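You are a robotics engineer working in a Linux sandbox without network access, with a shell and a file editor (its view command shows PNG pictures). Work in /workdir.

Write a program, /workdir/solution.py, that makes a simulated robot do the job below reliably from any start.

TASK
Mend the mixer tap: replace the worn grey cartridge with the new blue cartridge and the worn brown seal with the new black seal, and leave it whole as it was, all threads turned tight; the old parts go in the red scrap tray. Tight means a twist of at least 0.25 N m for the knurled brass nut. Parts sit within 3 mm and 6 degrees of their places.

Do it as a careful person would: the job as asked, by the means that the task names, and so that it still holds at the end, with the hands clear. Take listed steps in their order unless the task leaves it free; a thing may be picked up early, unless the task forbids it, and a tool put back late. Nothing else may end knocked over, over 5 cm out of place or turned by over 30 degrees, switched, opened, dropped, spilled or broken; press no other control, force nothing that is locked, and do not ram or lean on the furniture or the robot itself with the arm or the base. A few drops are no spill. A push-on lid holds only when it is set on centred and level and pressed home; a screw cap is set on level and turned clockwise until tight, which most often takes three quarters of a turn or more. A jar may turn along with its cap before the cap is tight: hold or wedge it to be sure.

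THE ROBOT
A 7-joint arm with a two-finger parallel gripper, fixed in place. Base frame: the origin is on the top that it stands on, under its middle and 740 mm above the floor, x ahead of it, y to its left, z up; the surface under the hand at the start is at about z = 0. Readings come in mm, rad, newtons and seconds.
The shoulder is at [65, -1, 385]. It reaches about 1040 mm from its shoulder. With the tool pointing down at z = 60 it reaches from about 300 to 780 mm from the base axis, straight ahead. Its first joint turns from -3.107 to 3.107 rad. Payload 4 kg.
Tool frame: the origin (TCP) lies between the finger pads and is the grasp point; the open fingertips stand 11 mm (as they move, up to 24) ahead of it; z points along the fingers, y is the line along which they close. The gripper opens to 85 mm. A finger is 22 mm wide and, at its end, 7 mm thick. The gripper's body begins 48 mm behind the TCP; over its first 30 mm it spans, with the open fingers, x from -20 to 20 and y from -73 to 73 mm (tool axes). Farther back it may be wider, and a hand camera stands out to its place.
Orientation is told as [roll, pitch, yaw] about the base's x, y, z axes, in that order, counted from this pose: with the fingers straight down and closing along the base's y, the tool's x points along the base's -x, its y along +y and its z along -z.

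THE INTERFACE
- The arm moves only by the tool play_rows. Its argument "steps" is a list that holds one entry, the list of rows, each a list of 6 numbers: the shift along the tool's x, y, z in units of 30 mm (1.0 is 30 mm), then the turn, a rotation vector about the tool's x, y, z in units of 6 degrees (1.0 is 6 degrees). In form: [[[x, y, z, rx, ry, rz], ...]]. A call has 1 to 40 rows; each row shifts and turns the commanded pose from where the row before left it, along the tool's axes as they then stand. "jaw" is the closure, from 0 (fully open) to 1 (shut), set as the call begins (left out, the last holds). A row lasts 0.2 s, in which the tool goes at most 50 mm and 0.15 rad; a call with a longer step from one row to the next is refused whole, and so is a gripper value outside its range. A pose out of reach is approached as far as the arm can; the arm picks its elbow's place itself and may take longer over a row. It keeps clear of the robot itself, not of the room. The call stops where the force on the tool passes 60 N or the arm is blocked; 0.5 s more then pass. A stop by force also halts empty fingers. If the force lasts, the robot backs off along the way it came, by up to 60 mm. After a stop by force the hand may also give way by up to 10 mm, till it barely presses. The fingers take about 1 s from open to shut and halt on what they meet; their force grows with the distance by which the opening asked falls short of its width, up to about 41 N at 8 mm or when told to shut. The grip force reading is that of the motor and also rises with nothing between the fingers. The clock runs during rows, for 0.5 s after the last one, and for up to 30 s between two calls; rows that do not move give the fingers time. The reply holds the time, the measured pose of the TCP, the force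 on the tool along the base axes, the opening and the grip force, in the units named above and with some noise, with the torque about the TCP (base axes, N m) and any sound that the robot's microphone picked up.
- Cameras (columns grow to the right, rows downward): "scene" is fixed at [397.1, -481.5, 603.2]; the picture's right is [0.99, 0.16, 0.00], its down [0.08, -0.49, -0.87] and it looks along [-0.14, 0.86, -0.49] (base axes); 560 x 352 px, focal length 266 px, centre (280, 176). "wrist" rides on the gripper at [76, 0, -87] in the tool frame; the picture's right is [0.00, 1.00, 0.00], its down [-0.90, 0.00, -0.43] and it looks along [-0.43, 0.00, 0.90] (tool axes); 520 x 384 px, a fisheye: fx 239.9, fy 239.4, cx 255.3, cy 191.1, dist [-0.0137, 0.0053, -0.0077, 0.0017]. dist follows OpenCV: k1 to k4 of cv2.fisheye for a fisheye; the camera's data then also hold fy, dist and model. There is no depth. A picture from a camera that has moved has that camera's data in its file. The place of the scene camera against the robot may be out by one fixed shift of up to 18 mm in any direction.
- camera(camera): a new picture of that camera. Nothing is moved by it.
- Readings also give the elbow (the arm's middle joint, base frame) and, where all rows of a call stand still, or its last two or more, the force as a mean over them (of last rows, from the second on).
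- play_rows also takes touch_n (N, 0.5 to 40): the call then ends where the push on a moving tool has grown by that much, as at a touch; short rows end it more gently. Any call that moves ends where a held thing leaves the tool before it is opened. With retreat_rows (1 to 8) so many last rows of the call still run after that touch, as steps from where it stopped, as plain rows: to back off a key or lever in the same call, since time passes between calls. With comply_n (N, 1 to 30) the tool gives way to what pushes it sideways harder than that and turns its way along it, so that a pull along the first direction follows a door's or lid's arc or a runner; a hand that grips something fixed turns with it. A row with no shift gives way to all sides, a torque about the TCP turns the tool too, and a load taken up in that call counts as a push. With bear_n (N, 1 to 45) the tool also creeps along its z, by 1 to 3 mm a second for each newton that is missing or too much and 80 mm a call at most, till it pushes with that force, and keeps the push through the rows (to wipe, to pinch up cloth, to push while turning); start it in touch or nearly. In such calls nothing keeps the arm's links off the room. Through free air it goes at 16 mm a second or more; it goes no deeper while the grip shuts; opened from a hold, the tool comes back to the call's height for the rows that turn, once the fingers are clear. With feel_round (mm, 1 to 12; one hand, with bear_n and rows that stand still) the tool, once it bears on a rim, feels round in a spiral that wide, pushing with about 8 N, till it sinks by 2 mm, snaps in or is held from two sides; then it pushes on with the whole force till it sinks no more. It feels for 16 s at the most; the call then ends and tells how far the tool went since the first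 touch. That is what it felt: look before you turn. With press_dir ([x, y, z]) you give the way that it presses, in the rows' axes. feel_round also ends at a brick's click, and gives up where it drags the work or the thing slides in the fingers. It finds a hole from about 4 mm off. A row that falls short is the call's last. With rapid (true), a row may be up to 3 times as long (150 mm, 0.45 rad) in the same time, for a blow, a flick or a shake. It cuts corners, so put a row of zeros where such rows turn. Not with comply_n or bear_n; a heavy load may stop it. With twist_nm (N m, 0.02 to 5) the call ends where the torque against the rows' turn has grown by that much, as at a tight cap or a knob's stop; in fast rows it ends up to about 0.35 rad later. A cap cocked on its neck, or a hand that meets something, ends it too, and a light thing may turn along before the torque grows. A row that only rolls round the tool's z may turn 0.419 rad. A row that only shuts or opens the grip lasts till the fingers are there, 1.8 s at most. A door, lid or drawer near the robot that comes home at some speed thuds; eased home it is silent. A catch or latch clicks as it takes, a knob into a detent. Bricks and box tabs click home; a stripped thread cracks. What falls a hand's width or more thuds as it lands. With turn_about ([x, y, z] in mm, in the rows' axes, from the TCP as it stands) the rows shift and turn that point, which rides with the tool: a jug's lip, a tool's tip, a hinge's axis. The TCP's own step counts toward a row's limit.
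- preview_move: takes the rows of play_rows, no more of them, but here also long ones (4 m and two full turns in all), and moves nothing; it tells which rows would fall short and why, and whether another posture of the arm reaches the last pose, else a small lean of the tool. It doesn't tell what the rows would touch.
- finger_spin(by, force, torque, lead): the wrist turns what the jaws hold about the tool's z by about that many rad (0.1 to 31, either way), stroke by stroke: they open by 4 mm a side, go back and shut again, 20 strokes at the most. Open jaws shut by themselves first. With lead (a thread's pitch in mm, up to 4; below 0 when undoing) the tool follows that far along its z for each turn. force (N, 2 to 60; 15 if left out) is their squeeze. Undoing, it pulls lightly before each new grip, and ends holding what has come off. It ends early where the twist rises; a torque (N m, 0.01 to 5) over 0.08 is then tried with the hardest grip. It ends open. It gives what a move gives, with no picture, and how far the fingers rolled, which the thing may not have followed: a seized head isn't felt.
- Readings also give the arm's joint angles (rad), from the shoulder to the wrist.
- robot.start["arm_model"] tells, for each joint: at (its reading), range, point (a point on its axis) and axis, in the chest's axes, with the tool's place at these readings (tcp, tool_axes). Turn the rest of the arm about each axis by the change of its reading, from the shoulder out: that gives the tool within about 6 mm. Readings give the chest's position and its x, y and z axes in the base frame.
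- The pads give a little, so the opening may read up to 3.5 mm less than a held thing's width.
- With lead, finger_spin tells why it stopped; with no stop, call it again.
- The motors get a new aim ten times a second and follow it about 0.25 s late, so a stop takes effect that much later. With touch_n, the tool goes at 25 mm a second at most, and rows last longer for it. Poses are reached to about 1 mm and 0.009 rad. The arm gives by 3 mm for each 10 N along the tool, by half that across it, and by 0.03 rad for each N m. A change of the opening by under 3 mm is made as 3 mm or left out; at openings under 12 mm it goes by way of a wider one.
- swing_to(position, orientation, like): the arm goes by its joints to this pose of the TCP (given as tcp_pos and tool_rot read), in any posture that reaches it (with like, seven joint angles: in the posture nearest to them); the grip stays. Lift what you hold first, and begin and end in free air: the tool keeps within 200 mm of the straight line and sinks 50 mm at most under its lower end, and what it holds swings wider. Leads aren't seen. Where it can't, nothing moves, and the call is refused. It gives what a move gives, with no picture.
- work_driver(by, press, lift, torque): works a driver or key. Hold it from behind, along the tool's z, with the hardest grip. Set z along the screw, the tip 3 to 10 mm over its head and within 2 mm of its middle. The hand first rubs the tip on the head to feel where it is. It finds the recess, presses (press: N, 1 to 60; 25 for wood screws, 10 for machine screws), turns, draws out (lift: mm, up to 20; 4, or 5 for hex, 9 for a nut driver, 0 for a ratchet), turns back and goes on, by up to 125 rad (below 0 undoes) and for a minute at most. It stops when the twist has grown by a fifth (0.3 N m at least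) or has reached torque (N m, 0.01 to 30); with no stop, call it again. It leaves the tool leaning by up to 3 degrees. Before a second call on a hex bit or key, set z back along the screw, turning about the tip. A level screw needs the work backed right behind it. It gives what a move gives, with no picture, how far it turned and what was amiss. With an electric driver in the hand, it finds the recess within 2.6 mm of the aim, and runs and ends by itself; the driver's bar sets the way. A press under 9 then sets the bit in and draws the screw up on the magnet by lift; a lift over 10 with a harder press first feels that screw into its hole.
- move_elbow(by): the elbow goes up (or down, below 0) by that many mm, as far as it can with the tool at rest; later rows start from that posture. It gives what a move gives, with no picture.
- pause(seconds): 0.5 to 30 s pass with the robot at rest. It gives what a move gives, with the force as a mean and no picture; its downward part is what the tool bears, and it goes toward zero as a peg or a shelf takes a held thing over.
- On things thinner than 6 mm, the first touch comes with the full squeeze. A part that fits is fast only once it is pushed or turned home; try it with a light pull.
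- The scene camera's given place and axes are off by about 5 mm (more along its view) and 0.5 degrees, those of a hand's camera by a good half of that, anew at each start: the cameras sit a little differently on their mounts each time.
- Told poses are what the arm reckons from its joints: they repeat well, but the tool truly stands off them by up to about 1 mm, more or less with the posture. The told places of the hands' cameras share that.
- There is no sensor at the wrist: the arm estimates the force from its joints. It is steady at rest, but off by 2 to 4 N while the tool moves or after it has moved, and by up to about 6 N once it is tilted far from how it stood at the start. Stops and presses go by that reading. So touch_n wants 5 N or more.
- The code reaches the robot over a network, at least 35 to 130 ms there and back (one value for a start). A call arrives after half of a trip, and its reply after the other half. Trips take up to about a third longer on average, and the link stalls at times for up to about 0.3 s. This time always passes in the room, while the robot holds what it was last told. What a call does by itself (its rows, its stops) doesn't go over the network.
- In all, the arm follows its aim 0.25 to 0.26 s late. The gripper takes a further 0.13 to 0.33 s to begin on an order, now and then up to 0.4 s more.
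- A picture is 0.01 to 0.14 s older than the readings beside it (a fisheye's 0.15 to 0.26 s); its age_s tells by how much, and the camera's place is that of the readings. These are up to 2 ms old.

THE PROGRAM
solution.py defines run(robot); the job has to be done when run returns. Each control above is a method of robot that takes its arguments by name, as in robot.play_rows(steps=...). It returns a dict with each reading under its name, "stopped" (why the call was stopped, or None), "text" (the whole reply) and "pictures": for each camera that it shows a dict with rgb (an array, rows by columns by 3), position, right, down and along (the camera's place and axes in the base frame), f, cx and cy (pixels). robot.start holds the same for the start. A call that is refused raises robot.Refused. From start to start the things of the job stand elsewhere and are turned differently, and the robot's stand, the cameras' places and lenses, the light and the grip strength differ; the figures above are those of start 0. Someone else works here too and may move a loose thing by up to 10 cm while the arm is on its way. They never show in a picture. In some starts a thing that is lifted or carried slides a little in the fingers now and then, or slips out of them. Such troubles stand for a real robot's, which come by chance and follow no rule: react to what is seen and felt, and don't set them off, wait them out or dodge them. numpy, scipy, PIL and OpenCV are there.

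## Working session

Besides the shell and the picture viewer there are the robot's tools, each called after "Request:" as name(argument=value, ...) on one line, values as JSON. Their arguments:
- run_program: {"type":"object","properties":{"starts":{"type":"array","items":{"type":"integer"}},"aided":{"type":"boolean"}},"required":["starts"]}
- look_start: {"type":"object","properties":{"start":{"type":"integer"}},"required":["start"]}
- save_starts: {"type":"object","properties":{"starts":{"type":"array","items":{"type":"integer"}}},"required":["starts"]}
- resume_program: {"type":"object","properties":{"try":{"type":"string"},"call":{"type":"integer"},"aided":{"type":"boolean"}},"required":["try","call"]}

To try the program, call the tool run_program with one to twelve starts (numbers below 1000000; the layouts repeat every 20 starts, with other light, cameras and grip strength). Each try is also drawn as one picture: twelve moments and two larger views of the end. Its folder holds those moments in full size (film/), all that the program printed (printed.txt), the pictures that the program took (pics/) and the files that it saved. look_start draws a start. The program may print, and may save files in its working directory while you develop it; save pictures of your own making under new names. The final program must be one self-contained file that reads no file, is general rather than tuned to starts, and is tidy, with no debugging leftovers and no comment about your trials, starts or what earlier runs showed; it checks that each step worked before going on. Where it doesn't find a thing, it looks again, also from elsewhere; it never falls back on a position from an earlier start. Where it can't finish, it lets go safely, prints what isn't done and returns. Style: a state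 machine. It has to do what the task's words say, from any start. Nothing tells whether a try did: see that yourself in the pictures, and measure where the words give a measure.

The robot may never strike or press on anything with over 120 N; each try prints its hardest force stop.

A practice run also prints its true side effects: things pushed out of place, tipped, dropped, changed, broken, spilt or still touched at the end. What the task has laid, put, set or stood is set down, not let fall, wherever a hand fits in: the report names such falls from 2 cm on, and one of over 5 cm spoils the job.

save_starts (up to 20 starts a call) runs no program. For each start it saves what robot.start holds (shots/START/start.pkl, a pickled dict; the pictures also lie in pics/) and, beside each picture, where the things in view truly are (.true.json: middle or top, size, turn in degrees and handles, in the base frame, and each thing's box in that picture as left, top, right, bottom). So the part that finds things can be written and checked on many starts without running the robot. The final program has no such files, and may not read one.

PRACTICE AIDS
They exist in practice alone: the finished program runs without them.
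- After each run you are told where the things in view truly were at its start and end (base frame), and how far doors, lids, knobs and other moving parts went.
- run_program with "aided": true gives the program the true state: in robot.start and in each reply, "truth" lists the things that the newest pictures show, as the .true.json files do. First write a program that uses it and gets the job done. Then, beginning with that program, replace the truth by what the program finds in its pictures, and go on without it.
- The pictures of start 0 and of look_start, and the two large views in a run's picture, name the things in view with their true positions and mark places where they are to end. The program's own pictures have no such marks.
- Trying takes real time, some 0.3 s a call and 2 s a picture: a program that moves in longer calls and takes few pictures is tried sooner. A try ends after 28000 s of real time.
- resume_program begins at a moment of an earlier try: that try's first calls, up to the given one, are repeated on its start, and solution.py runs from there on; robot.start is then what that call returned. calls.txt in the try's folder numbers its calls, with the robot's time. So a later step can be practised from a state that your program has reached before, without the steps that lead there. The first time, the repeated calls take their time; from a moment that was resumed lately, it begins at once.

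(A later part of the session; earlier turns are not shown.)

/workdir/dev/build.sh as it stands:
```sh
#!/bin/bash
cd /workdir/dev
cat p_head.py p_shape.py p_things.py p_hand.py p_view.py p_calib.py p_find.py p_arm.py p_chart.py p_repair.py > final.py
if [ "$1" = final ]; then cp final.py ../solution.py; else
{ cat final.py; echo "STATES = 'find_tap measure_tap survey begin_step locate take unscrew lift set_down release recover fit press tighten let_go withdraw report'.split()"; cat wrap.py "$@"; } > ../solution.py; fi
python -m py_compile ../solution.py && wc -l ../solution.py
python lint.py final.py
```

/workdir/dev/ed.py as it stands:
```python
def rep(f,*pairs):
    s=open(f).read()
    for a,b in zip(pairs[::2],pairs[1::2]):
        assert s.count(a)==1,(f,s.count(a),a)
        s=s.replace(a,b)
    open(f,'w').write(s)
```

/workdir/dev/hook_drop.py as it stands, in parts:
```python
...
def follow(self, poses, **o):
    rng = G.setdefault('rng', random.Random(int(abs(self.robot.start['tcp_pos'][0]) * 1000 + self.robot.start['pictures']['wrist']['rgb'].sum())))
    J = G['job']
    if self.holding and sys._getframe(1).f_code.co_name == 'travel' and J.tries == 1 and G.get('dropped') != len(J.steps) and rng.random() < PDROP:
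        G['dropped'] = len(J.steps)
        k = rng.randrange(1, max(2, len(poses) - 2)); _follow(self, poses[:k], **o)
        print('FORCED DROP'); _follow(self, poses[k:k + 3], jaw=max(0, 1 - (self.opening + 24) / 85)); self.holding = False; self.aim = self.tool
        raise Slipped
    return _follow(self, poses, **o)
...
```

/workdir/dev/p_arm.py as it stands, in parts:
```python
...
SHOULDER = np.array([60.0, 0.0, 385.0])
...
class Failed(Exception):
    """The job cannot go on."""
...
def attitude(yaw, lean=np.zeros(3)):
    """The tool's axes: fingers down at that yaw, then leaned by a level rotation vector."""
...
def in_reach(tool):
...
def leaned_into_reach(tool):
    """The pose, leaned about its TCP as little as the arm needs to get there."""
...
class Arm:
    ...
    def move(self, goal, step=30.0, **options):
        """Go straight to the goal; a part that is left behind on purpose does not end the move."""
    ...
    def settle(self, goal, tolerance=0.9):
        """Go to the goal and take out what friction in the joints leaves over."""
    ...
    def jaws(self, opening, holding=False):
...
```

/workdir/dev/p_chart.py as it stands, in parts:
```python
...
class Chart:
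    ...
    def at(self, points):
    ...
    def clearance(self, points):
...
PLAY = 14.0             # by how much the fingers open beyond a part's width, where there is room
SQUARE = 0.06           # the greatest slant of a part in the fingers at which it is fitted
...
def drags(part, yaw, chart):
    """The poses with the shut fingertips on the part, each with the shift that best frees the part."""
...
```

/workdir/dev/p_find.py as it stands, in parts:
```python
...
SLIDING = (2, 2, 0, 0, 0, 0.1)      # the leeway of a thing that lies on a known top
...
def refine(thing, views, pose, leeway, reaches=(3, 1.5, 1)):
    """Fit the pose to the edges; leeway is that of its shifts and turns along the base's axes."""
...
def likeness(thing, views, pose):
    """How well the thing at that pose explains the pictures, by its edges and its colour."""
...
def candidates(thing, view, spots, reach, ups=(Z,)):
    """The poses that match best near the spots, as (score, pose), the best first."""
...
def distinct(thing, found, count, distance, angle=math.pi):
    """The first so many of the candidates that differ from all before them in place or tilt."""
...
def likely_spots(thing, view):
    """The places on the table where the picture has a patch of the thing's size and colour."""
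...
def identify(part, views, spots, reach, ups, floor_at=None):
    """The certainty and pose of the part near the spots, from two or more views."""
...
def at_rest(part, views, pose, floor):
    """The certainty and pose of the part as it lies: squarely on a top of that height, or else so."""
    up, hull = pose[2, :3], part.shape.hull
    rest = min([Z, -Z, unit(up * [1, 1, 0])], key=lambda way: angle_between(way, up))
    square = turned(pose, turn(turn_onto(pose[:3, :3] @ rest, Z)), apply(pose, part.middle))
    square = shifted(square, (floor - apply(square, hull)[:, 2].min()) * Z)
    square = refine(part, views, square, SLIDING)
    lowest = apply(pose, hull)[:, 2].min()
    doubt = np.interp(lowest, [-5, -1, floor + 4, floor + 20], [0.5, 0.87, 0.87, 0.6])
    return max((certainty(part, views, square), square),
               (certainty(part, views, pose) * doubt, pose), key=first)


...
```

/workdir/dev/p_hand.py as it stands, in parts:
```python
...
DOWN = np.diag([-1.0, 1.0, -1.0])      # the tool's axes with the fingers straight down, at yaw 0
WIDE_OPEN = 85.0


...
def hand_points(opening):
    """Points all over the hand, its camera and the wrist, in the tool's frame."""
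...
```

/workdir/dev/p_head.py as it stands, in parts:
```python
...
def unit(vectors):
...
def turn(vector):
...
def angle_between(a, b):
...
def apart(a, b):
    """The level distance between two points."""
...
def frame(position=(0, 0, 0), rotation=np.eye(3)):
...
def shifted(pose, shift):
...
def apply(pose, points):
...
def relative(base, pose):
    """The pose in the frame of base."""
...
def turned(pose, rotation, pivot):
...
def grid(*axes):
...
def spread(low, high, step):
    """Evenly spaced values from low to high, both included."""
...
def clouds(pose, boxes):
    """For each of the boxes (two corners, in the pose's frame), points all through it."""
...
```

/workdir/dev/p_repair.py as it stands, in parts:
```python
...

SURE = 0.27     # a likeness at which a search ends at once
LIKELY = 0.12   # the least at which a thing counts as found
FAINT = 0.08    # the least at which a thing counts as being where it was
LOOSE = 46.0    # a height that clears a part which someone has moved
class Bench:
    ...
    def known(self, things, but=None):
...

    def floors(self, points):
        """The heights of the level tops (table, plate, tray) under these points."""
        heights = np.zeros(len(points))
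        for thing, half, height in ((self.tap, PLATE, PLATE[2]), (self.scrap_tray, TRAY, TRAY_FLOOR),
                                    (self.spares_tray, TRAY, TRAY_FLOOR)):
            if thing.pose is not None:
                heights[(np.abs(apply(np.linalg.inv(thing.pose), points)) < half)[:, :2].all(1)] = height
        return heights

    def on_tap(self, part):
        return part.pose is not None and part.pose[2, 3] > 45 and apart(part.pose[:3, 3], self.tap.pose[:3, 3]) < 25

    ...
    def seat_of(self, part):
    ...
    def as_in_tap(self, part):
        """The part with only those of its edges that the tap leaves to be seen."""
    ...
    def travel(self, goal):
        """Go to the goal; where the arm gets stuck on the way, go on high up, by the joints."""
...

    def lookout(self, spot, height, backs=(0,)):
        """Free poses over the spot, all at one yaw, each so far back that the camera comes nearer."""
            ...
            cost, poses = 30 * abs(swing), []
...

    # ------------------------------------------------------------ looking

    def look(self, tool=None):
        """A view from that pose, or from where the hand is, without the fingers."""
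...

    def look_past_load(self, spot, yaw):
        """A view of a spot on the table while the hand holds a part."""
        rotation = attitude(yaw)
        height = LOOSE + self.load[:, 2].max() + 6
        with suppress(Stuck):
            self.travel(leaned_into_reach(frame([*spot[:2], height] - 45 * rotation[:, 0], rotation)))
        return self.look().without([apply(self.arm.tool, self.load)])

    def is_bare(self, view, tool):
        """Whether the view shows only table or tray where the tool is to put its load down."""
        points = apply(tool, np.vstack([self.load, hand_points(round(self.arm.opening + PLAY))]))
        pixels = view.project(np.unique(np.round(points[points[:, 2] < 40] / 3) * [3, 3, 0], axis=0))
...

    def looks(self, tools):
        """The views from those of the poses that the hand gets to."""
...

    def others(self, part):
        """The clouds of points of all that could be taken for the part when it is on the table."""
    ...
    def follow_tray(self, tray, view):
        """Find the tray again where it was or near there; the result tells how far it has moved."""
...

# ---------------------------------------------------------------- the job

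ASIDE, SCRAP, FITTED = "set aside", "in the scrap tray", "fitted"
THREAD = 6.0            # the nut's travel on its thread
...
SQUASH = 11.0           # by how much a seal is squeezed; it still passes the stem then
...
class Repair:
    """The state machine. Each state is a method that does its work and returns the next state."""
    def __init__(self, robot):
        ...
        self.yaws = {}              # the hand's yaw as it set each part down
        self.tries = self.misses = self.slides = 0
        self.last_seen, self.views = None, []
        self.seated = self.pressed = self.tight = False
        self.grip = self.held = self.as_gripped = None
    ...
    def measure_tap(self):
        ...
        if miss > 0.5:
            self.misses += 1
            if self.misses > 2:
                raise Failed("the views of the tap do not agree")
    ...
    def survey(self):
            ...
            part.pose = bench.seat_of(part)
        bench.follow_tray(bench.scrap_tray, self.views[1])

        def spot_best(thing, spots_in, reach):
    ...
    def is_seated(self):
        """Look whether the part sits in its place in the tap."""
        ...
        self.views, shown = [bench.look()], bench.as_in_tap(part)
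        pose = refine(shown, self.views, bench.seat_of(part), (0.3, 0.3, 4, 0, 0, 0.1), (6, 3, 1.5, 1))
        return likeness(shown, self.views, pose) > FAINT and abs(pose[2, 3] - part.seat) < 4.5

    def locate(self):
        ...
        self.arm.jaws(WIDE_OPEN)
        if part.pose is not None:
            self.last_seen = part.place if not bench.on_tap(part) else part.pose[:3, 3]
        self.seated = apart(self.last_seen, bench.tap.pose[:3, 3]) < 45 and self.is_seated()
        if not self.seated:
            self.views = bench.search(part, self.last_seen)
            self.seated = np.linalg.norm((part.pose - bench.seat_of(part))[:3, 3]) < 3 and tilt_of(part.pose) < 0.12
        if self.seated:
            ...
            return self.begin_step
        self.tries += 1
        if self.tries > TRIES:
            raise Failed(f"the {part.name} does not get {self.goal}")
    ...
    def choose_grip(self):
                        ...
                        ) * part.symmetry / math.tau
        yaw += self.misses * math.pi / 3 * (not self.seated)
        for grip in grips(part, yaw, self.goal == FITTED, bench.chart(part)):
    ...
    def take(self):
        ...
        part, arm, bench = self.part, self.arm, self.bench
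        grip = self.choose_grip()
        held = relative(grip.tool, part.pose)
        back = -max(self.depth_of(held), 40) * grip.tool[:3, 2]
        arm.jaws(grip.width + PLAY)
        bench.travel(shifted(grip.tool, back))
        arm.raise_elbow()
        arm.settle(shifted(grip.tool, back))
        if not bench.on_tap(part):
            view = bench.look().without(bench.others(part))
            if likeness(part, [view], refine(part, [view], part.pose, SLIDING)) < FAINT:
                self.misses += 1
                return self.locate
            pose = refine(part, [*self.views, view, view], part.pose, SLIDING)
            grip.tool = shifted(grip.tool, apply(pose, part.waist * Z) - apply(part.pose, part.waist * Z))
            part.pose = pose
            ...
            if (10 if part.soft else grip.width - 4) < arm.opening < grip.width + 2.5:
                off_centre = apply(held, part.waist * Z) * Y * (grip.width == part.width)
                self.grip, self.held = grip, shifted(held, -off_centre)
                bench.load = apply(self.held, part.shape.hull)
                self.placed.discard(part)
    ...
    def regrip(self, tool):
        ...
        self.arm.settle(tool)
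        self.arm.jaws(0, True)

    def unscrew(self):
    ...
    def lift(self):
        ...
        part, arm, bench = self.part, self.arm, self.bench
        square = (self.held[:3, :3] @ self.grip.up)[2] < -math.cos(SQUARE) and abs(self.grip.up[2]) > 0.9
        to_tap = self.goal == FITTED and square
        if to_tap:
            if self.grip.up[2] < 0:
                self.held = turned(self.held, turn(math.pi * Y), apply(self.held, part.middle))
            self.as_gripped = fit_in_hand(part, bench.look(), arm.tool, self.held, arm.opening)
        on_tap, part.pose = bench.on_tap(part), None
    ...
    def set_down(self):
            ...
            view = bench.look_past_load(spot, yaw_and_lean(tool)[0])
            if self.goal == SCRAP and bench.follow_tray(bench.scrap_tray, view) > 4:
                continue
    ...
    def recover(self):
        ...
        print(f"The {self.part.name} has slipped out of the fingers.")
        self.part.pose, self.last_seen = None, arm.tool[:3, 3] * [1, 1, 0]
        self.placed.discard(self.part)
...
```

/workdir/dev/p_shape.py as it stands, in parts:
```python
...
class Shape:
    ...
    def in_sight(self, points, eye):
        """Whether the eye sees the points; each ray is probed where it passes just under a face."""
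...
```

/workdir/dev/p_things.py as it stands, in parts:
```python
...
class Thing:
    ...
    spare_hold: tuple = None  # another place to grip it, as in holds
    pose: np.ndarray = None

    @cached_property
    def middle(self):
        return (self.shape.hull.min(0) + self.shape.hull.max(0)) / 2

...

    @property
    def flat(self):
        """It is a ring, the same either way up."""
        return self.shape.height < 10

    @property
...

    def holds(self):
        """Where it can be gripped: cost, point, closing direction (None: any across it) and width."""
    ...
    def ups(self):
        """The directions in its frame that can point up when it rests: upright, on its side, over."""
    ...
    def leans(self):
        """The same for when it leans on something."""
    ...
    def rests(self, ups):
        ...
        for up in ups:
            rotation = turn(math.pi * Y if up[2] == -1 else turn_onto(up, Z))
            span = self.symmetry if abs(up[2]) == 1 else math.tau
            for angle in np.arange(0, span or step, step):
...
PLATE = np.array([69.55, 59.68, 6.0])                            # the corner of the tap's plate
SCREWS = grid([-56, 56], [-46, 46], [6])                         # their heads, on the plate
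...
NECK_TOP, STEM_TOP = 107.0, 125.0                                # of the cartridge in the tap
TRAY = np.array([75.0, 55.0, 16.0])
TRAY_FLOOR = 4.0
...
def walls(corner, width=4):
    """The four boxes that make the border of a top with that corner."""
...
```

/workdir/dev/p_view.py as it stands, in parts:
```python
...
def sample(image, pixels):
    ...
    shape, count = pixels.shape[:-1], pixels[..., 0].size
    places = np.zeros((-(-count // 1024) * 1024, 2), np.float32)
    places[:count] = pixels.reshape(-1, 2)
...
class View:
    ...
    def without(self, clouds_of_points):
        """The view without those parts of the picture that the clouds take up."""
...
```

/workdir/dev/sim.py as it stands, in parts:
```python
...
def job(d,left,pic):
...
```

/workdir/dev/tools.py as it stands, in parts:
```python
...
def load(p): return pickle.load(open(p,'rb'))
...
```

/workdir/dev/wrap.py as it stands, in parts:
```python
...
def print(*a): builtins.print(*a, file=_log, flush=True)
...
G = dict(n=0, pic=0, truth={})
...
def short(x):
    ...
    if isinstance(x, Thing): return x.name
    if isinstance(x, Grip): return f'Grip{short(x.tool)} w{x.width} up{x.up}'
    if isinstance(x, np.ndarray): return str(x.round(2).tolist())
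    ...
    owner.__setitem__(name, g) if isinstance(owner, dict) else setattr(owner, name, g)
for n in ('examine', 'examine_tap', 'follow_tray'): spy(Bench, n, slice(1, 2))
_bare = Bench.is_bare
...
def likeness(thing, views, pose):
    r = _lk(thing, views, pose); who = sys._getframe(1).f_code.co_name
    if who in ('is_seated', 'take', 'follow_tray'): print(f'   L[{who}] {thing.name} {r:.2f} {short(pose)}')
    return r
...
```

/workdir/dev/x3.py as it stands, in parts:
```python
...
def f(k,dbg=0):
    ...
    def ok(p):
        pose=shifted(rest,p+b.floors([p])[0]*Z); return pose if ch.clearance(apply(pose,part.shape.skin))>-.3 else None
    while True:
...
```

```bash
cd /workdir/dev; python - <<'E'
from ed import rep
rep('p_things.py','math.pi * Y if up[2] == -1 else','math.pi * Y if up[2] < -0.999 else','abs(up[2]) == 1 else','abs(up[2]) > 0.999 else',
'''    pose: np.ndarray = None

    @cached_property
    def middle''','''    pose: np.ndarray = None
    lost_at: np.ndarray = None  # where to begin the search for it while its pose is not known

    @cached_property
    def middle''')
rep('p_hand.py','WIDE_OPEN = 85.0\n','CAMERA = np.array([76.0, 0.0, -87.0])  # in the tool\'s frame\nWIDE_OPEN = 85.0\n')
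s=open('p_repair.py').read()
def cut(s,a,b,new):
    i=s.index(a); j=s.index(b,i); return s[:i]+new+s[j:]
s=s.replace('SURE = 0.27 ','SURE = 0.2  ')
s=cut(s,'    def floors(','    def on_tap','''    def floor_at(self, point):
        """The height of the level top (table, plate or tray) under the point."""
        for thing in self.known([self.tap, self.scrap_tray, self.spares_tray]):
            corner, height = (PLATE, PLATE[2]) if thing is self.tap else (TRAY, TRAY_FLOOR)
            if (np.abs(apply(np.linalg.inv(thing.pose), point)) < corner)[:2].all():
                return height
        return 0.0

''')
s=cut(s,'    def lookout(','    # ------------------------------------------------------------ looking','''    def lookout(self, spot, height, backs=(0,), not_along=np.zeros(3)):
        """Free poses over the spot, all at one yaw, each so far back that the camera comes nearer."""
        chart, best = self.chart(margin=12), (math.inf, None)
        from_tap = np.linalg.inv(self.tap.pose)
        patch = apply(from_tap, spot * [1, 1, 0]) + grid([-15, 0, 15], [-15, 0, 15], [10])
        for swing in np.arange(-4, 4) * math.pi / 4:
            rotation, poses = attitude(self.yaw + swing), []
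            cost = 30 * abs(swing) + 200 * abs(rotation[:, 0] @ not_along)
            for back in backs:
                pose = leaned_into_reach(frame([*spot[:2], height] - back * rotation[:, 0], rotation))
                lift = max(0.0, 12 - chart.clearance(apply(pose, hand_points(WIDE_OPEN))))
                pose = leaned_into_reach(shifted(pose, lift * Z))
                seen = self.tap.shape.in_sight(patch, apply(from_tap @ pose, CAMERA)).mean()
                cost += lift + 300 * angle_between(pose[:3, 2], -Z) - 100 * seen - 1000 * in_reach(pose)
                poses.append(pose)
            best = min(best, (cost, poses), key=first)
        return best[1]

''')
s=cut(s,'    def look_past_load(','    def is_bare','''    def look_past_load(self, spot, yaw):
        """A view of a spot on the table while the hand holds a part."""
        rotation = attitude(yaw)
        tool = frame([*spot[:2], LOOSE + self.load[:, 2].max() + 6] - 45 * rotation[:, 0], rotation)
        points = np.vstack([self.load, hand_points(round(self.arm.opening))])
        lift = max(0.0, 16 - self.chart(margin=10).clearance(apply(leaned_into_reach(tool), points)))
        with suppress(Stuck):
            self.travel(leaned_into_reach(shifted(tool, lift * Z)))
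        return self.look().without([apply(self.arm.tool, self.load)])

''')
s=cut(s,'    def others(','''

# ---------------------------------------------------------------- the job''','''    def others(self, part, colours=None):
        """The clouds of points of the tap and of all that has one of the colours, but for the part."""
        hull = self.tap.shape.hull[self.tap.shape.hull[:, 2] > PLATE[2] + 1]
        found = [apply(self.tap.pose, hull[(hull[:, 1] < -26) == spout]) for spout in (True, False)]
        for thing in self.known([self.tap, self.scrap_tray, self.spares_tray, *self.parts], part):
            if colours is not None and set(colours).isdisjoint(thing.colours):
                continue
            if thing is self.tap:
                found += clouds(thing.pose, walls(PLATE, 1) + [(head - 4, head + 4) for head in SCREWS])
            elif thing in self.parts:
                found.append(apply(thing.pose, thing.shape.hull))
            else:
                found += clouds(thing.pose, walls(TRAY))
        return found

    def follow(self, thing, view):
        """Find the thing again where it was or near there; the result tells how far it has moved."""
        steps, reach, least = ([0], 20, SURE) if thing in self.parts else ([-70, 0, 70], 40, LIKELY)
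        pose = refine(thing, [view], thing.pose, SLIDING)
        score = likeness(thing, [view], pose)
        if score < 0.25:
            floor = apply(pose, thing.shape.hull)[:, 2].min()
            spots = thing.place * [1, 1, 0] + grid(steps, steps, [floor])
            other = refine(thing, [view], candidates(thing, view, spots, reach, [pose[2, :3]])[0][1], SLIDING)
            if likeness(thing, [view], other) > max(1.4 * score, least):
                pose = other
            elif score < least:
                return 0.0
        moved, thing.pose = apart(pose[:3, 3], thing.pose[:3, 3]), pose
        return moved

    def examine(self, part, spot):
        """The certainty and pose of the part near a spot on the table, and the views of it.

        Unless it is plainly seen to stand on its foot or its top, it is looked at from two sides.
        """
        score, pose, views, side = 0.0, None, [], np.zeros(3)
        for backs in ((85, -10), (40, -40)):
            tools = self.lookout(spot, min(2 * part.radius, 70) + 55, backs, side)
            for view in self.looks(tools):
                for thing in self.known([self.scrap_tray, self.spares_tray, *self.parts], part):
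                    if not views and not self.on_tap(thing) and apart(thing.place, spot) < thing.radius + 55:
                        self.follow(thing, view)
                views.append(view.without(self.others(part, part.colours)))
            spot = np.array([*spot[:2], self.floor_at(spot)])
            score, pose = identify(part, views, [spot], 25, part.ups() + part.leans(), self.floor_at)
            if score < FAINT or (score > 1.4 * SURE and abs(pose[2, 2]) > 0.999):
                break
            spot, side = apply(pose, part.middle), tools[0][:3, 0]
            if self.clutter.at(spot) > 30:
                return 0.0, None, views
        return score, pose, views

    def examine_tap(self, part):
        """The same for a part that may be caught on the tap, at any height."""
        views = self.looks(self.lookout(self.tap.pose[:3, 3], 190, (90, -10)))
        spots = [self.tap.pose[:3, 3] + z * Z for z in spread(part.seat, STEM_TOP, 12)]
        score, pose = identify(self.as_in_tap(part), views, spots, 8, [Z, turn(0.4 * X) @ Z])
        return score * self.on_tap(replace(part, pose=pose)), pose, views

    def glimpses(self, part, view):
        """The spots on the table at which the part seems to lie, in a wide view."""
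        def possible(spot):
            return self.clutter.at(spot) < 40 and apart(spot, view.eye) < 400 and 150 < apart(spot, SHOULDER) < 900

        spots = [spot for spot in likely_spots(part, view) if possible(spot)][:10]
        if "grey" in part.colours:
            for thing in self.known([self.tap, self.spares_tray]):
                spots += filter(possible, apply(thing.pose, grid([-54, -18, 18, 54], [-38, 0, 38], [0])))
        spots = [spot + self.floor_at(spot) * Z for spot in spots]
        found = [(score, pose) for score, pose in candidates(part, view, spots, 22, part.ups())
                 if score > 0.04 and possible(apply(pose, part.middle))]
        return [apply(pose, part.middle) for _, pose in distinct(part, found, 2, 30)]

    def sightings(self, part, last_seen):
        """The glimpses of the part from one place after another."""
        places = [(0, -150), (250, -100), (-250, -100), (120, 30), (-120, 30), (450, -100), (-450, -100)]
        places = sorted((apply(self.tap.pose, [x, y, 0]) for x, y in places), key=lambda p: apart(p, last_seen))
        tried = []
        for place in [last_seen, *places]:
            out = (place - SHOULDER) * [1, 1, 0]
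            place = SHOULDER + unit(out) * np.clip(np.linalg.norm(out), 300, 680)
            for view in self.looks(self.lookout(place, 240)):
                for spot in self.glimpses(part, view.without(self.others(part, part.colours))):
                    if all(apart(spot, other) > 15 for other in tried):
                        tried.append(spot)
                        yield spot

    def findings(self, part):
        """The results of looking for the part at one spot after another, first where it was."""
        if self.near_tap(part):
            yield self.examine_tap(part)
        if part.pose is not None and not self.on_tap(part):
            yield self.examine(part, part.place)
        for spot in self.sightings(part, part.last_seen):
            yield self.examine(part, spot)

    def search(self, part, missed):
        """Find the part, doubting the places where a grip has missed it; the result is its views."""
        best = (0.0, None, [])
        for score, pose, views in self.findings(part):
            if score > LIKELY:
                place = apply(pose, part.middle)
                score *= 0.75 ** sum(apart(place, other) < 15 for other in missed)
                if part.pose is not None and apart(place, part.place) < 6:
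                    score *= SURE / LIKELY
                best = max(best, (score, pose, views), key=first)
                if score > SURE:
                    break
        if best[1] is None:
            raise Failed(f"the {part.name} is not to be found")
        _, part.pose, views = best
        return views
''')
open('p_repair.py','w').write(s)
rep('p_things.py','''    def holds(self):''','''    @property
    def last_seen(self):
        return self.lost_at if self.pose is None else self.pose[:3, 3]

    def holds(self):''')
rep('p_repair.py','''    def on_tap(self, part):''','''    def near_tap(self, part):
        return apart(part.last_seen, self.tap.pose[:3, 3]) < 45

    def on_tap(self, part):''',
'''        self.tries = self.misses = self.slides = 0
        self.last_seen, self.views = None, []
''','''        self.tries = self.slides = 0
        self.missed, self.views = [], []
''',
'''            self.misses += 1
            if self.misses > 2:''','''            self.tries += 1
            if self.tries > 2:''',
'''        bench.follow_tray(bench.scrap_tray, self.views[1])
''','''        cartridge.lost_at = seal.lost_at = apply(bench.tap.pose, -150 * Y)
        bench.follow(bench.scrap_tray, self.views[1])
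''',
'''        self.tries = self.misses = self.slides = 0
        self.last_seen, self.pressed = self.bench.tap.place, False
''','''        self.tries = self.slides = 0
        self.missed, self.pressed = [], False
''',
'''        pose = refine(shown, self.views, bench.seat_of(part), (0.3, 0.3, 4, 0, 0, 0.1), (6, 3, 1.5, 1))
        return likeness(shown, self.views, pose) > FAINT and abs(pose[2, 3] - part.seat) < 4.5
''','''        pose = refine(shown, self.views, bench.seat_of(part), (0.3, 0.3, 2, 0, 0, 0.1))
        return likeness(shown, self.views, pose) > (SURE if part.shape.shiny else FAINT)
''',
'''        if part.pose is not None:
            self.last_seen = part.place if not bench.on_tap(part) else part.pose[:3, 3]
        self.seated = apart(self.last_seen, bench.tap.pose[:3, 3]) < 45 and self.is_seated()
        if not self.seated:
            self.views = bench.search(part, self.last_seen)
''','''        felt_wrong = self.pressed and part not in self.placed
        self.seated = bench.near_tap(part) and not felt_wrong and self.is_seated()
        if not self.seated:
            self.views = bench.search(part, self.missed)
''',
'yaw += self.misses *','yaw += len(self.missed) *',
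'''        grip = self.choose_grip()
''','''        grip = self.choose_grip()
        if grip is None or (len(self.missed) >= 3 and not bench.on_tap(part)):
            return self.drag
''',
'''        arm.jaws(grip.width + PLAY)
        bench.travel(shifted(grip.tool, back))''','''        arm.jaws(grip.opening)
        bench.travel(shifted(grip.tool, back))''',
'''bench.look().without(bench.others(part))
            if likeness(part, [view], refine(part, [view], part.pose, SLIDING)) < FAINT:
                self.misses += 1
''','''bench.look().without(bench.others(part, part.colours))
            if likeness(part, [view], refine(part, [view], part.pose, SLIDING)) < FAINT and not self.missed:
                self.missed.append(part.place)
''',
'apply(pose, part.waist * Z) - apply(part.pose, part.waist * Z))','apply(pose, grip.point) - apply(part.pose, grip.point))',
'''                off_centre = apply(held, part.waist * Z) * Y * (grip.width == part.width)
                self.grip, self.held = grip, shifted(held, -off_centre)
''','''                self.grip, self.held = grip, shifted(held, -apply(held, grip.point) * Y)
''',
'''            arm.jaws(grip.width + PLAY)
        arm.move(shifted(grip.tool, back))
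        self.misses += 1
        return self.locate
''','''            arm.jaws(grip.opening)
        arm.move(shifted(grip.tool, back))
        self.missed.append(part.place)
        return self.locate

    def drag(self):
        """The fingers do not get round the part: draw it into the open under their tips."""
        part, arm, bench = self.part, self.arm, self.bench
        tool, shift = next(drags(part, bench.yaw, bench.chart(part)), (None, None))
        if tool is None or bench.on_tap(part):
            raise Failed(f"there is no room to grip the {part.name}")
        arm.jaws(0)
        bench.travel(shifted(tool, 15 * Z))
        arm.settle(arm.aim)
        if not arm.move(shifted(tool, -5 * Z), 2, touch_n=6):
            arm.shift(shift, 3, bear_n=6)
        arm.aim, self.missed = arm.tool, []
        arm.shift(20 * Z, 8)
        part.pose = shifted(part.pose, shift / 2)
        return self.locate
''',
'''        square = (self.held[:3, :3] @ self.grip.up)[2] < -math.cos(SQUARE) and abs(self.grip.up[2]) > 0.9
        to_tap = self.goal == FITTED and square
        if to_tap:
            if self.grip.up[2] < 0:
                self.held = turned(self.held, turn(math.pi * Y), apply(self.held, part.middle))
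''','''        to_tap = (self.goal == FITTED and self.grip.width == part.width
                  and angle_between(self.held[:3, 2], -Z) < SQUARE and abs(self.held[0, 3]) < 5)
        if to_tap:
''',
'''        arm.jaws(0, True)
        self.held = shifted(self.held, -9 * Z)''','''        arm.jaws(self.part.width - SQUASH, True)
        self.held = shifted(self.held, -9 * Z)''',
'bench.follow_tray(bench.scrap_tray, view) > 4','bench.follow(bench.scrap_tray, view) > 4',
'self.part.pose, self.last_seen = None, arm.tool[:3, 3] * [1, 1, 0]','self.part.pose, self.part.lost_at = None, arm.tool[:3, 3]')
rep('p_find.py','''    up, hull = pose[2, :3], part.shape.hull
''','''    if part.flat and pose[2, 2] < 0:
        pose = turned(pose, turn(math.pi * pose[:3, 0]), apply(pose, part.middle))
    up, hull = pose[2, :3], part.shape.hull
''')
rep('wrap.py',"for n in ('examine', 'examine_tap', 'follow_tray')","for n in ('examine', 'examine_tap', 'follow')","('is_seated', 'take', 'follow_tray')","('is_seated', 'take')","w{x.width} up","w{x.width}+{x.play} up")
rep('build.sh','locate take unscrew','locate take drag unscrew')
E
sed -i 's/b.floors(\[p\])\[0\]/b.floor_at(p)/' x3.py; ./build.sh
```

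```text
1913 ../solution.py
unused globals set()
unused attrs set()
long lines [330, 594, 732, 881, 1139, 1306, 1320, 1442, 1492, 1524, 1544, 1561, 1666, 1734]
```

```bash
cd /workdir/dev; python - <<'E'
from sim import *
R=job('029_start6',8,281); b=R.bench; v=[look(R,281)]
for part in b.parts:
    shown=b.as_in_tap(part); print(part.name, round(likeness(shown,v,refine(shown,v,b.seat_of(part),(0.3,0.3,2,0,0,0.1))),2),end='; ')
part=R.part; part.pose=None; sp=b.glimpses(part,v[0].without(b.others(part,part.colours))); print(sp)
vs=[look(R,284),look(R,287)]; b.looks=lambda t:vs; h=b.parts[0].pose; t=time.time(); print(b.examine(part,sp[0])[:2],time.time()-t, relative(h,b.parts[0].pose))
E
cat hook_drop.py > hook_drag.py; cat >> hook_drag.py <<'E'
_cg = Repair.choose_grip
def cg(s):
    if not s.bench.on_tap(s.part) and G.get('dragged') != len(s.steps):
        G['dragged'] = len(s.steps); return None
    return _cg(s)
Repair.choose_grip = cg
PDROP = 0.3
E
sed -i 's/J.tries == 1 and/J.tries <= 2 and/' hook_drag.py; ./build.sh hook_drag.py
```

```text
handle 0.01; shroud 0.05; nut 0.05; pressure ring 0.03; worn seal 0.02; worn cartridge 0.01; new cartridge 0.0; new seal 0.0; [array([436.12, 110.25,  14.95]), array([404.62, 123.68,  14.95])]
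(0.1809799458126414, array([[  0.71,   0.15,   0.69, 412.9 ],
       [  0.67,   0.14,  -0.73, 137.41],
       [ -0.2 ,   0.98,   0.  ,  14.99],
       [  0.  ,   0.  ,   0.  ,   1.  ]])) 6.791334629058838 [[ 0.95 -0.32  0.   -2.44]
 [ 0.32  0.95 -0.    1.75]
 [ 0.    0.    1.    0.  ]
 [ 0.    0.    0.    1.  ]]
1934 ../solution.py
unused globals set()
unused attrs set()
long lines [330, 594, 732, 881, 1139, 1306, 1320, 1442, 1492, 1524, 1544, 1561, 1666, 1734]
```

Request:
run_program(starts=[0,2,5,6], aided=true)

```text
start 0: the program ran to its end; ended at 1254 s after 819 calls; force stops 1, the hardest at 60 N; side effects: none; picture: runs/031_start0/film.png
truly, at the start (base frame, mm): new blue cartridge middle [293.0, 247.0, 40.0], turned 29.0 degrees; new black seal middle [242.0, 219.0, 8.0], turned 29.0 degrees; chrome shroud middle [327.0, 449.0, 87.0], turned 41.0 degrees; mixer handle middle [348.0, 425.0, 119.0], turned 41.0 degrees; red scrap tray top [485.0, 557.0, 4.0], turned 41.0 degrees; tap leaflet middle [233.0, 643.0, 133.0], turned 26.0 degrees
truly, at the end (base frame, mm): chrome shroud middle [327.0, 448.0, 87.0], turned -36.0 degrees; mixer handle middle [348.0, 425.0, 119.0], turned 41.0 degrees; worn grey cartridge middle [508.0, 562.0, 40.0], turned 39.0 degrees; worn brown seal middle [463.0, 552.0, 8.0], turned 41.0 degrees; red scrap tray top [485.0, 558.0, 4.0], turned 41.0 degrees; red scrap tray middle [485.0, 558.0, 8.0], turned 41.0 degrees; tap leaflet middle [233.0, 643.0, 133.0], turned 26.0 degrees
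left 0

start 2: the program ran to its end; ended at 924 s after 552 calls; force stops 0; side effects: none; picture: runs/031_start2/film.png
truly, at the start (base frame, mm): new blue cartridge middle [382.0, -116.0, 40.0], turned -40.0 degrees; new black seal middle [337.0, -79.0, 8.0], turned -40.0 degrees; chrome shroud middle [571.0, -110.0, 87.0], turned -39.0 degrees; mixer handle middle [551.0, -135.0, 119.0], turned -39.0 degrees; red scrap tray top [706.0, -246.0, 4.0], turned -39.0 degrees; tap leaflet middle [661.0, 61.0, 133.0], turned -47.0 degrees; spares tray middle [359.0, -97.0, 8.0], turned -40.0 degrees; red scrap tray middle [706.0, -246.0, 8.0], turned -39.0 degrees
truly, at the end (base frame, mm): new blue cartridge middle [362.0, -332.0, 15.0], turned -139.0 degrees; new black seal middle [336.0, -78.0, 8.0], turned -40.0 degrees; pressure ring middle [620.0, -303.0, 4.0], turned -36.0 degrees; chrome shroud middle [462.0, -21.0, 19.0], turned -39.0 degrees; mixer handle middle [429.0, -209.0, 13.0], turned 14.0 degrees; knurled brass nut middle [541.0, -241.0, 16.0], turned 22.0 degrees; worn grey cartridge middle [732.0, -262.0, 19.0], turned -86.0 degrees; worn brown seal middle [698.0, -222.0, 8.0], turned -39.0 degrees; red scrap tray top [706.0, -246.0, 4.0], turned -39.0 degrees; spares tray middle [357.0, -96.0, 8.0], turned -40.0 degrees; red scrap tray middle [706.0, -246.0, 8.0], turned -39.0 degrees
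left 8

start 5: the program ran to its end; ended at 1828 s after 1000 calls; force stops 0; side effects: none; picture: runs/031_start5/film.png
truly, at the start (base frame, mm): new blue cartridge middle [386.0, 47.0, 40.0], turned -29.0 degrees; new black seal middle [336.0, 75.0, 8.0], turned -29.0 degrees; chrome shroud middle [506.0, 216.0, 87.0], turned 7.0 degrees; mixer handle middle [510.0, 185.0, 119.0], turned 7.0 degrees; red scrap tray top [697.0, 219.0, 4.0], turned 7.0 degrees; tap leaflet middle [543.0, 445.0, 133.0], turned 9.0 degrees; basin mixer box middle [-11.0, 417.0, 30.0], turned 10.0 degrees
truly, at the end (base frame, mm): new blue cartridge middle [506.0, 216.0, 89.0], turned 7.0 degrees; chrome shroud middle [507.0, 217.0, 87.0], turned 7.0 degrees; mixer handle middle [356.0, 311.0, 40.0], turned -81.0 degrees; worn grey cartridge middle [679.0, 221.0, 19.0], turned 143.0 degrees; worn brown seal middle [644.0, 243.0, 8.0], turned 10.0 degrees; red scrap tray top [686.0, 217.0, 4.0], turned 7.0 degrees; tap leaflet middle [543.0, 446.0, 133.0], turned 8.0 degrees; spares tray middle [393.0, 61.0, 8.0], turned -29.0 degrees
left 3

start 6: the program crashed; ended at 137 s after 99 calls; force stops 0; side effects: none; picture: runs/031_start6/film.png
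truly, at the start (base frame, mm): new blue cartridge middle [426.0, 22.0, 40.0], turned -30.0 degrees; new black seal middle [376.0, 51.0, 8.0], turned -30.0 degrees; chrome shroud middle [540.0, 164.0, 87.0], turned -4.0 degrees; mixer handle middle [538.0, 132.0, 119.0], turned -4.0 degrees; red scrap tray top [728.0, 131.0, 4.0], turned -4.0 degrees
truly, at the end (base frame, mm): new blue cartridge middle [426.0, 22.0, 40.0], turned -30.0 degrees; new black seal middle [376.0, 51.0, 8.0], turned -30.0 degrees; chrome shroud middle [629.0, 143.0, 26.0], turned -110.0 degrees; mixer handle middle [421.0, 172.0, 13.0], turned 26.0 degrees; knurled brass nut middle [540.0, 164.0, 85.0], turned -4.0 degrees; worn grey cartridge middle [540.0, 164.0, 89.0], turned -4.0 degrees; red scrap tray top [732.0, 131.0, 4.0], turned -4.0 degrees; red scrap tray middle [732.0, 131.0, 8.0], turned -4.0 degrees; spares tray middle [400.0, 37.0, 8.0], turned -30.0 degrees; tap leaflet middle [551.0, 492.0, 133.0], turned -1.0 degrees
cv/modules/imgproc/src/imgwarp.cpp:1703: error: (-215:Assertion failed) !_map1.empty() in function 'remap'


Traceback (most recent call last):
  File "solution.py", line 1911, in run
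    try: G['job'].run()
         ~~~~~~~~~~~~^^
  File "solution.py", line 1404, in run
    state = state()
  File "solution.py", line 1901, in g
    r = f(s)
  File "solution.py", line 1523, in locate
    self.views = bench.search(part, self.missed)
                 ~~~~~~~~~~~~^^^^^^^^^^^^^^^^^^^
  File "solution.py", line 1343, in search
    for score, pose, views in self.findings(part):
                              ~~~~~~~~~~~~~^^^^^^
  File "solution.py", line 1338, in findings
    yield self.examine(part, spot)
          ~~~~~~~~~~~~^^^^^^^^^^^^
  File "solution.py", line 1877, in g
    t0 = time.process_time(); r = f(*a, **k); print(f'  {name}{short(a[args])} -> {short(r)} p{G["pic"]} {time.process_time() - t0:.1f}s'); return r
                                  ~^^^^^^^^^
  File "solution.py", line 1288, in examine
    score, pose = identify(part, views, [spot], 25, part.ups() + part.leans(), self.floor_at)
                  ~~~~~~~~^^^^^^^^^^^^^^^^^^^^^^^^^^^^^^^^^^^^^^^^^^^^^^^^^^^^^^^^^^^^^^^^^^^
  File "solution.py", line 703, in identify
    best = max(best, at_rest(part, views, pose, floor_at(apply(pose, part.middle))), key=first)
                     ~~~~~~~^^^^^^^^^^^^^^^^^^^^^^^^^^^^^^^^^^^^^^^^^^^^^^^^^^^^^^^
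  File "solution.py", line 721, in at_rest
    (certainty(part, views, pose) * doubt, pose), key=first)
     ~~~~~~~~~^^^^^^^^^^^^^^^^^^^
  File "solution.py", line 690, in certainty
    scores = [max(likeness(part, [view], pose), 0.02) for view in views]
                  ~~~~~~~~^^^^^^^^^^^^^^^^^^^^
  File "solution.py", line 1889, in likeness
    r = _lk(thing, views, pose); who = sys._getframe(1).f_code.co_name
  File "solution.py", line 650, in likeness
    coloured += sample(view.mask(*thing.colours), pixels).sum()
                ~~~~~~^^^^^^^^^^^^^^^^^^^^^^^^^^^^^^^^^^^
  File "solution.py", line 377, in sample
    values = cv2.remap(image, places.reshape(-1, 1024, 2), None, cv2.INTER_LINEAR)
cv2.error: OpenCV(4.12.0) /io/opencv/modules/imgproc/src/imgwarp.cpp:1703: error: (-215:Assertion failed) !_map1.empty() in function 'remap'
```

```bash
cd /workdir/dev; python - <<'E'
from ed import rep
rep('p_view.py','(-(-count // 1024) * 1024, 2)','((count // 1024 + 1) * 1024, 2)')
E
python s.py 031; cat > x7.py <<'E'
import sys,re,glob,numpy as np
for d in sorted(glob.glob(f'../runs/{sys.argv[1]}_start*')):
    L=open(d+'/log.txt').read().split('\n')
    for i,l in enumerate(L):
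        if l.startswith('DRAG'):
            b=next((x for x in L[i::-1] if x.startswith('    T ')),''); a=next((x for x in L[i:] if x.startswith('    T ')),'')
            v=lambda s:np.array(re.search(r'\[([^\]]*)\]',s)[1].split(),float)
            c=[x for x in L[i:i+10] if 'touch_n' in x or 'bear_n' in x]
            print(d[12:],l[5:30],(v(a)-v(b)).round(),re.search('tilt \d+',b)[0],re.search('tilt \d+',a)[0],(v(c[-1])-v(c[0])).round(),re.search(r'F \[[^\]]*\]',c[-1])[0],c[-1].split(']')[-1][:40])
E
python x7.py 031 2>/dev/null
```

```text
== 031_start0 The tap is mended.
   new cartridge@223: e.24 take drag e.25 take fit DROP recov@265 e.27 take drag e.24 take set_d e.26 take fit press
   new seal@359: e.58 take drag e.57 take fit press
   pressure ring@408: e.57 take drag e.58 take fit DROP recov@438 e.58 take fit press
   nut@479: e.57 take drag e.56 take fit DROP recov@510 e.39 take set_d e.40 take set_d e.55 take fit recov@592 e.44 take set_d e.57 take fit tight press
   shroud@710: e.38 take drag e.36 take fit press
   handle@758: e.52 take drag e.53 take fit press
== 031_start2 Not done: new cartridge fitted; new seal
   handle@33: take set_d DROP recov@45 !seat et.04 e.48
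   worn cartridge@209: take set_d DROP recov@221 e.35 take drag e.36 take drag e.29 take set_d e.29
   new cartridge@305: e.21 take drag e.21 take fit DROP recov@348 !seat et.02 e.17 e.17 e.08 e.05 take drag e.19 e.17 e.19 e.19 e.06 e.05 e.20 take set_d **Stopped: row 9 steps farther than a row can; nothing moved. let_g withd repor **Not done: new cartridge fitted; new seal fitted; pressure ring fitted;
== 031_start5 Not done: handle fitted.
   handle@33: take set_d DROP recov@45 e.08 e.00 e.07 e.13 e.13 e.09 e.08 e.07 e.07 e.06 e.07
   worn seal@313: take set_d DROP recov@329 e.36 take drag e.31 take set_d e.33
   worn cartridge@388: take set_d DROP recov@402 e.37 take drag e.35 take set_d e.36
   new cartridge@465: e.26 take drag e.25 take fit press
   new seal@526: e.56 take drag e.55 take fit press
   pressure ring@578: e.59 take drag e.60 take fit DROP recov@608 e.54 take drag e.55 take drag e.59 take e.59 take fit press
   nut@690: e.62 take drag e.45 take set_d DROP recov@729 e.44 take set_d e.43 take fit tight press
   shroud@849: e.39 take drag e.39 take fit press
   handle@895: e.07 e.08 e.06 e.11 e.06 e.05 e.05 e.10 e.25 take drag **Stopped: there is no room to grip the handle. let_g withd repor **Not done: handle fitted.
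== 031_start6 
   shroud@56: take set_d DROP recov@68 e.09
start0 [new cartridge] call 236  [-2.  1.  0.] tilt 0 tilt 0 [-32. -15.  -0.] F [-0.7, 0.7, 3.9]  
start0 [new cartridge] call 284  [-27.  10.   0.] tilt 90 tilt 90 [-33.  10.   0.] F [4.7, 1.4, 6.2]  
start0 [new seal] call 366 t 564 [ 28. -10.   0.] tilt 0 tilt 0 [ 35. -11.   0.] F [-2.6, 0.0, 6.0]  
start0 [pressure ring] call 415  [ 27. -22.   0.] tilt 0 tilt 0 [ 28. -22.   0.] F [-1.9, 0.3, 4.4]  
start0 [nut] call 486 t 723.9 [ 21. -18.   0.] tilt 0 tilt 0 [ 26. -22.   0.] F [-2.6, -0.3, 5.1]  
start0 [shroud] call 717 t 1110. [ 8. -3.  0.] tilt 0 tilt 0 [ 28. -22.   2.] F [-2.0, 1.7, 8.5]  stops so far: 1, the hardest at 60 N
start0 [handle] call 765 t 1177. [12. -2.  0.] tilt 0 tilt 0 [ 27. -22.  -6.] F [-2.3, 0.8, 5.0]  stops so far: 1, the hardest at 60 N
start2 [worn cartridge] call 240 [5. 4. 0.] tilt 90 tilt 90 [ 15.  36. -14.] F [0.5, 0.1, 0.9]  
start2 [worn cartridge] call 258 [31.  3.  0.] tilt 90 tilt 90 [33. 11. -4.] F [2.0, -1.2, 2.1]  
start2 [new cartridge] call 318  [0. 0. 0.] tilt 0 tilt 0 [-21.  27.   0.] F [2.2, 1.6, 1.5]  
start2 [new cartridge] call 424  [-13. -33.  -3.] tilt 86 tilt 90 [-16. -30.  -2.] F [2.6, 0.9, 9.1]  
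start5 [worn seal] call 348 t 70 [ 0. -7. -3.] tilt 40 tilt 27 [0. 0. 0.] F [-0.7, -1.1, 1.6]  
start5 [worn cartridge] call 421 [0. 0. 0.] tilt 90 tilt 90 [0. 0. 0.] F [-1.1, -1.8, 5.5]  
start5 [new cartridge] call 478  [1. 1. 0.] tilt 0 tilt 0 [-9. 34. -0.] F [-0.1, -1.8, 4.2]  
start5 [new seal] call 533 t 985 [33. -5.  0.] tilt 0 tilt 0 [34. -5. -0.] F [-2.7, -0.2, 5.7]  
start5 [pressure ring] call 585  [35. -3.  0.] tilt 0 tilt 0 [35. -3. -0.] F [-2.6, 0.2, 7.5]  
start5 [pressure ring] call 621  [33.  9.  0.] tilt 0 tilt 0 [34.  9.  0.] F [-3.3, -2.1, 8.0]  
start5 [pressure ring] call 633  [35. -3.  0.] tilt 0 tilt 0 [34. -3. -0.] F [-2.6, -0.1, 4.1]  
start5 [nut] call 697 t 1232.0 [30.  0.  6.] tilt 0 tilt 90 [35. -4. -5.] F [-0.9, -1.1, 0.2]  
start5 [shroud] call 856 t 1480. [32. -4.  0.] tilt 0 tilt 0 [35. -4.  0.] F [-2.0, -1.8, 5.6]  
```

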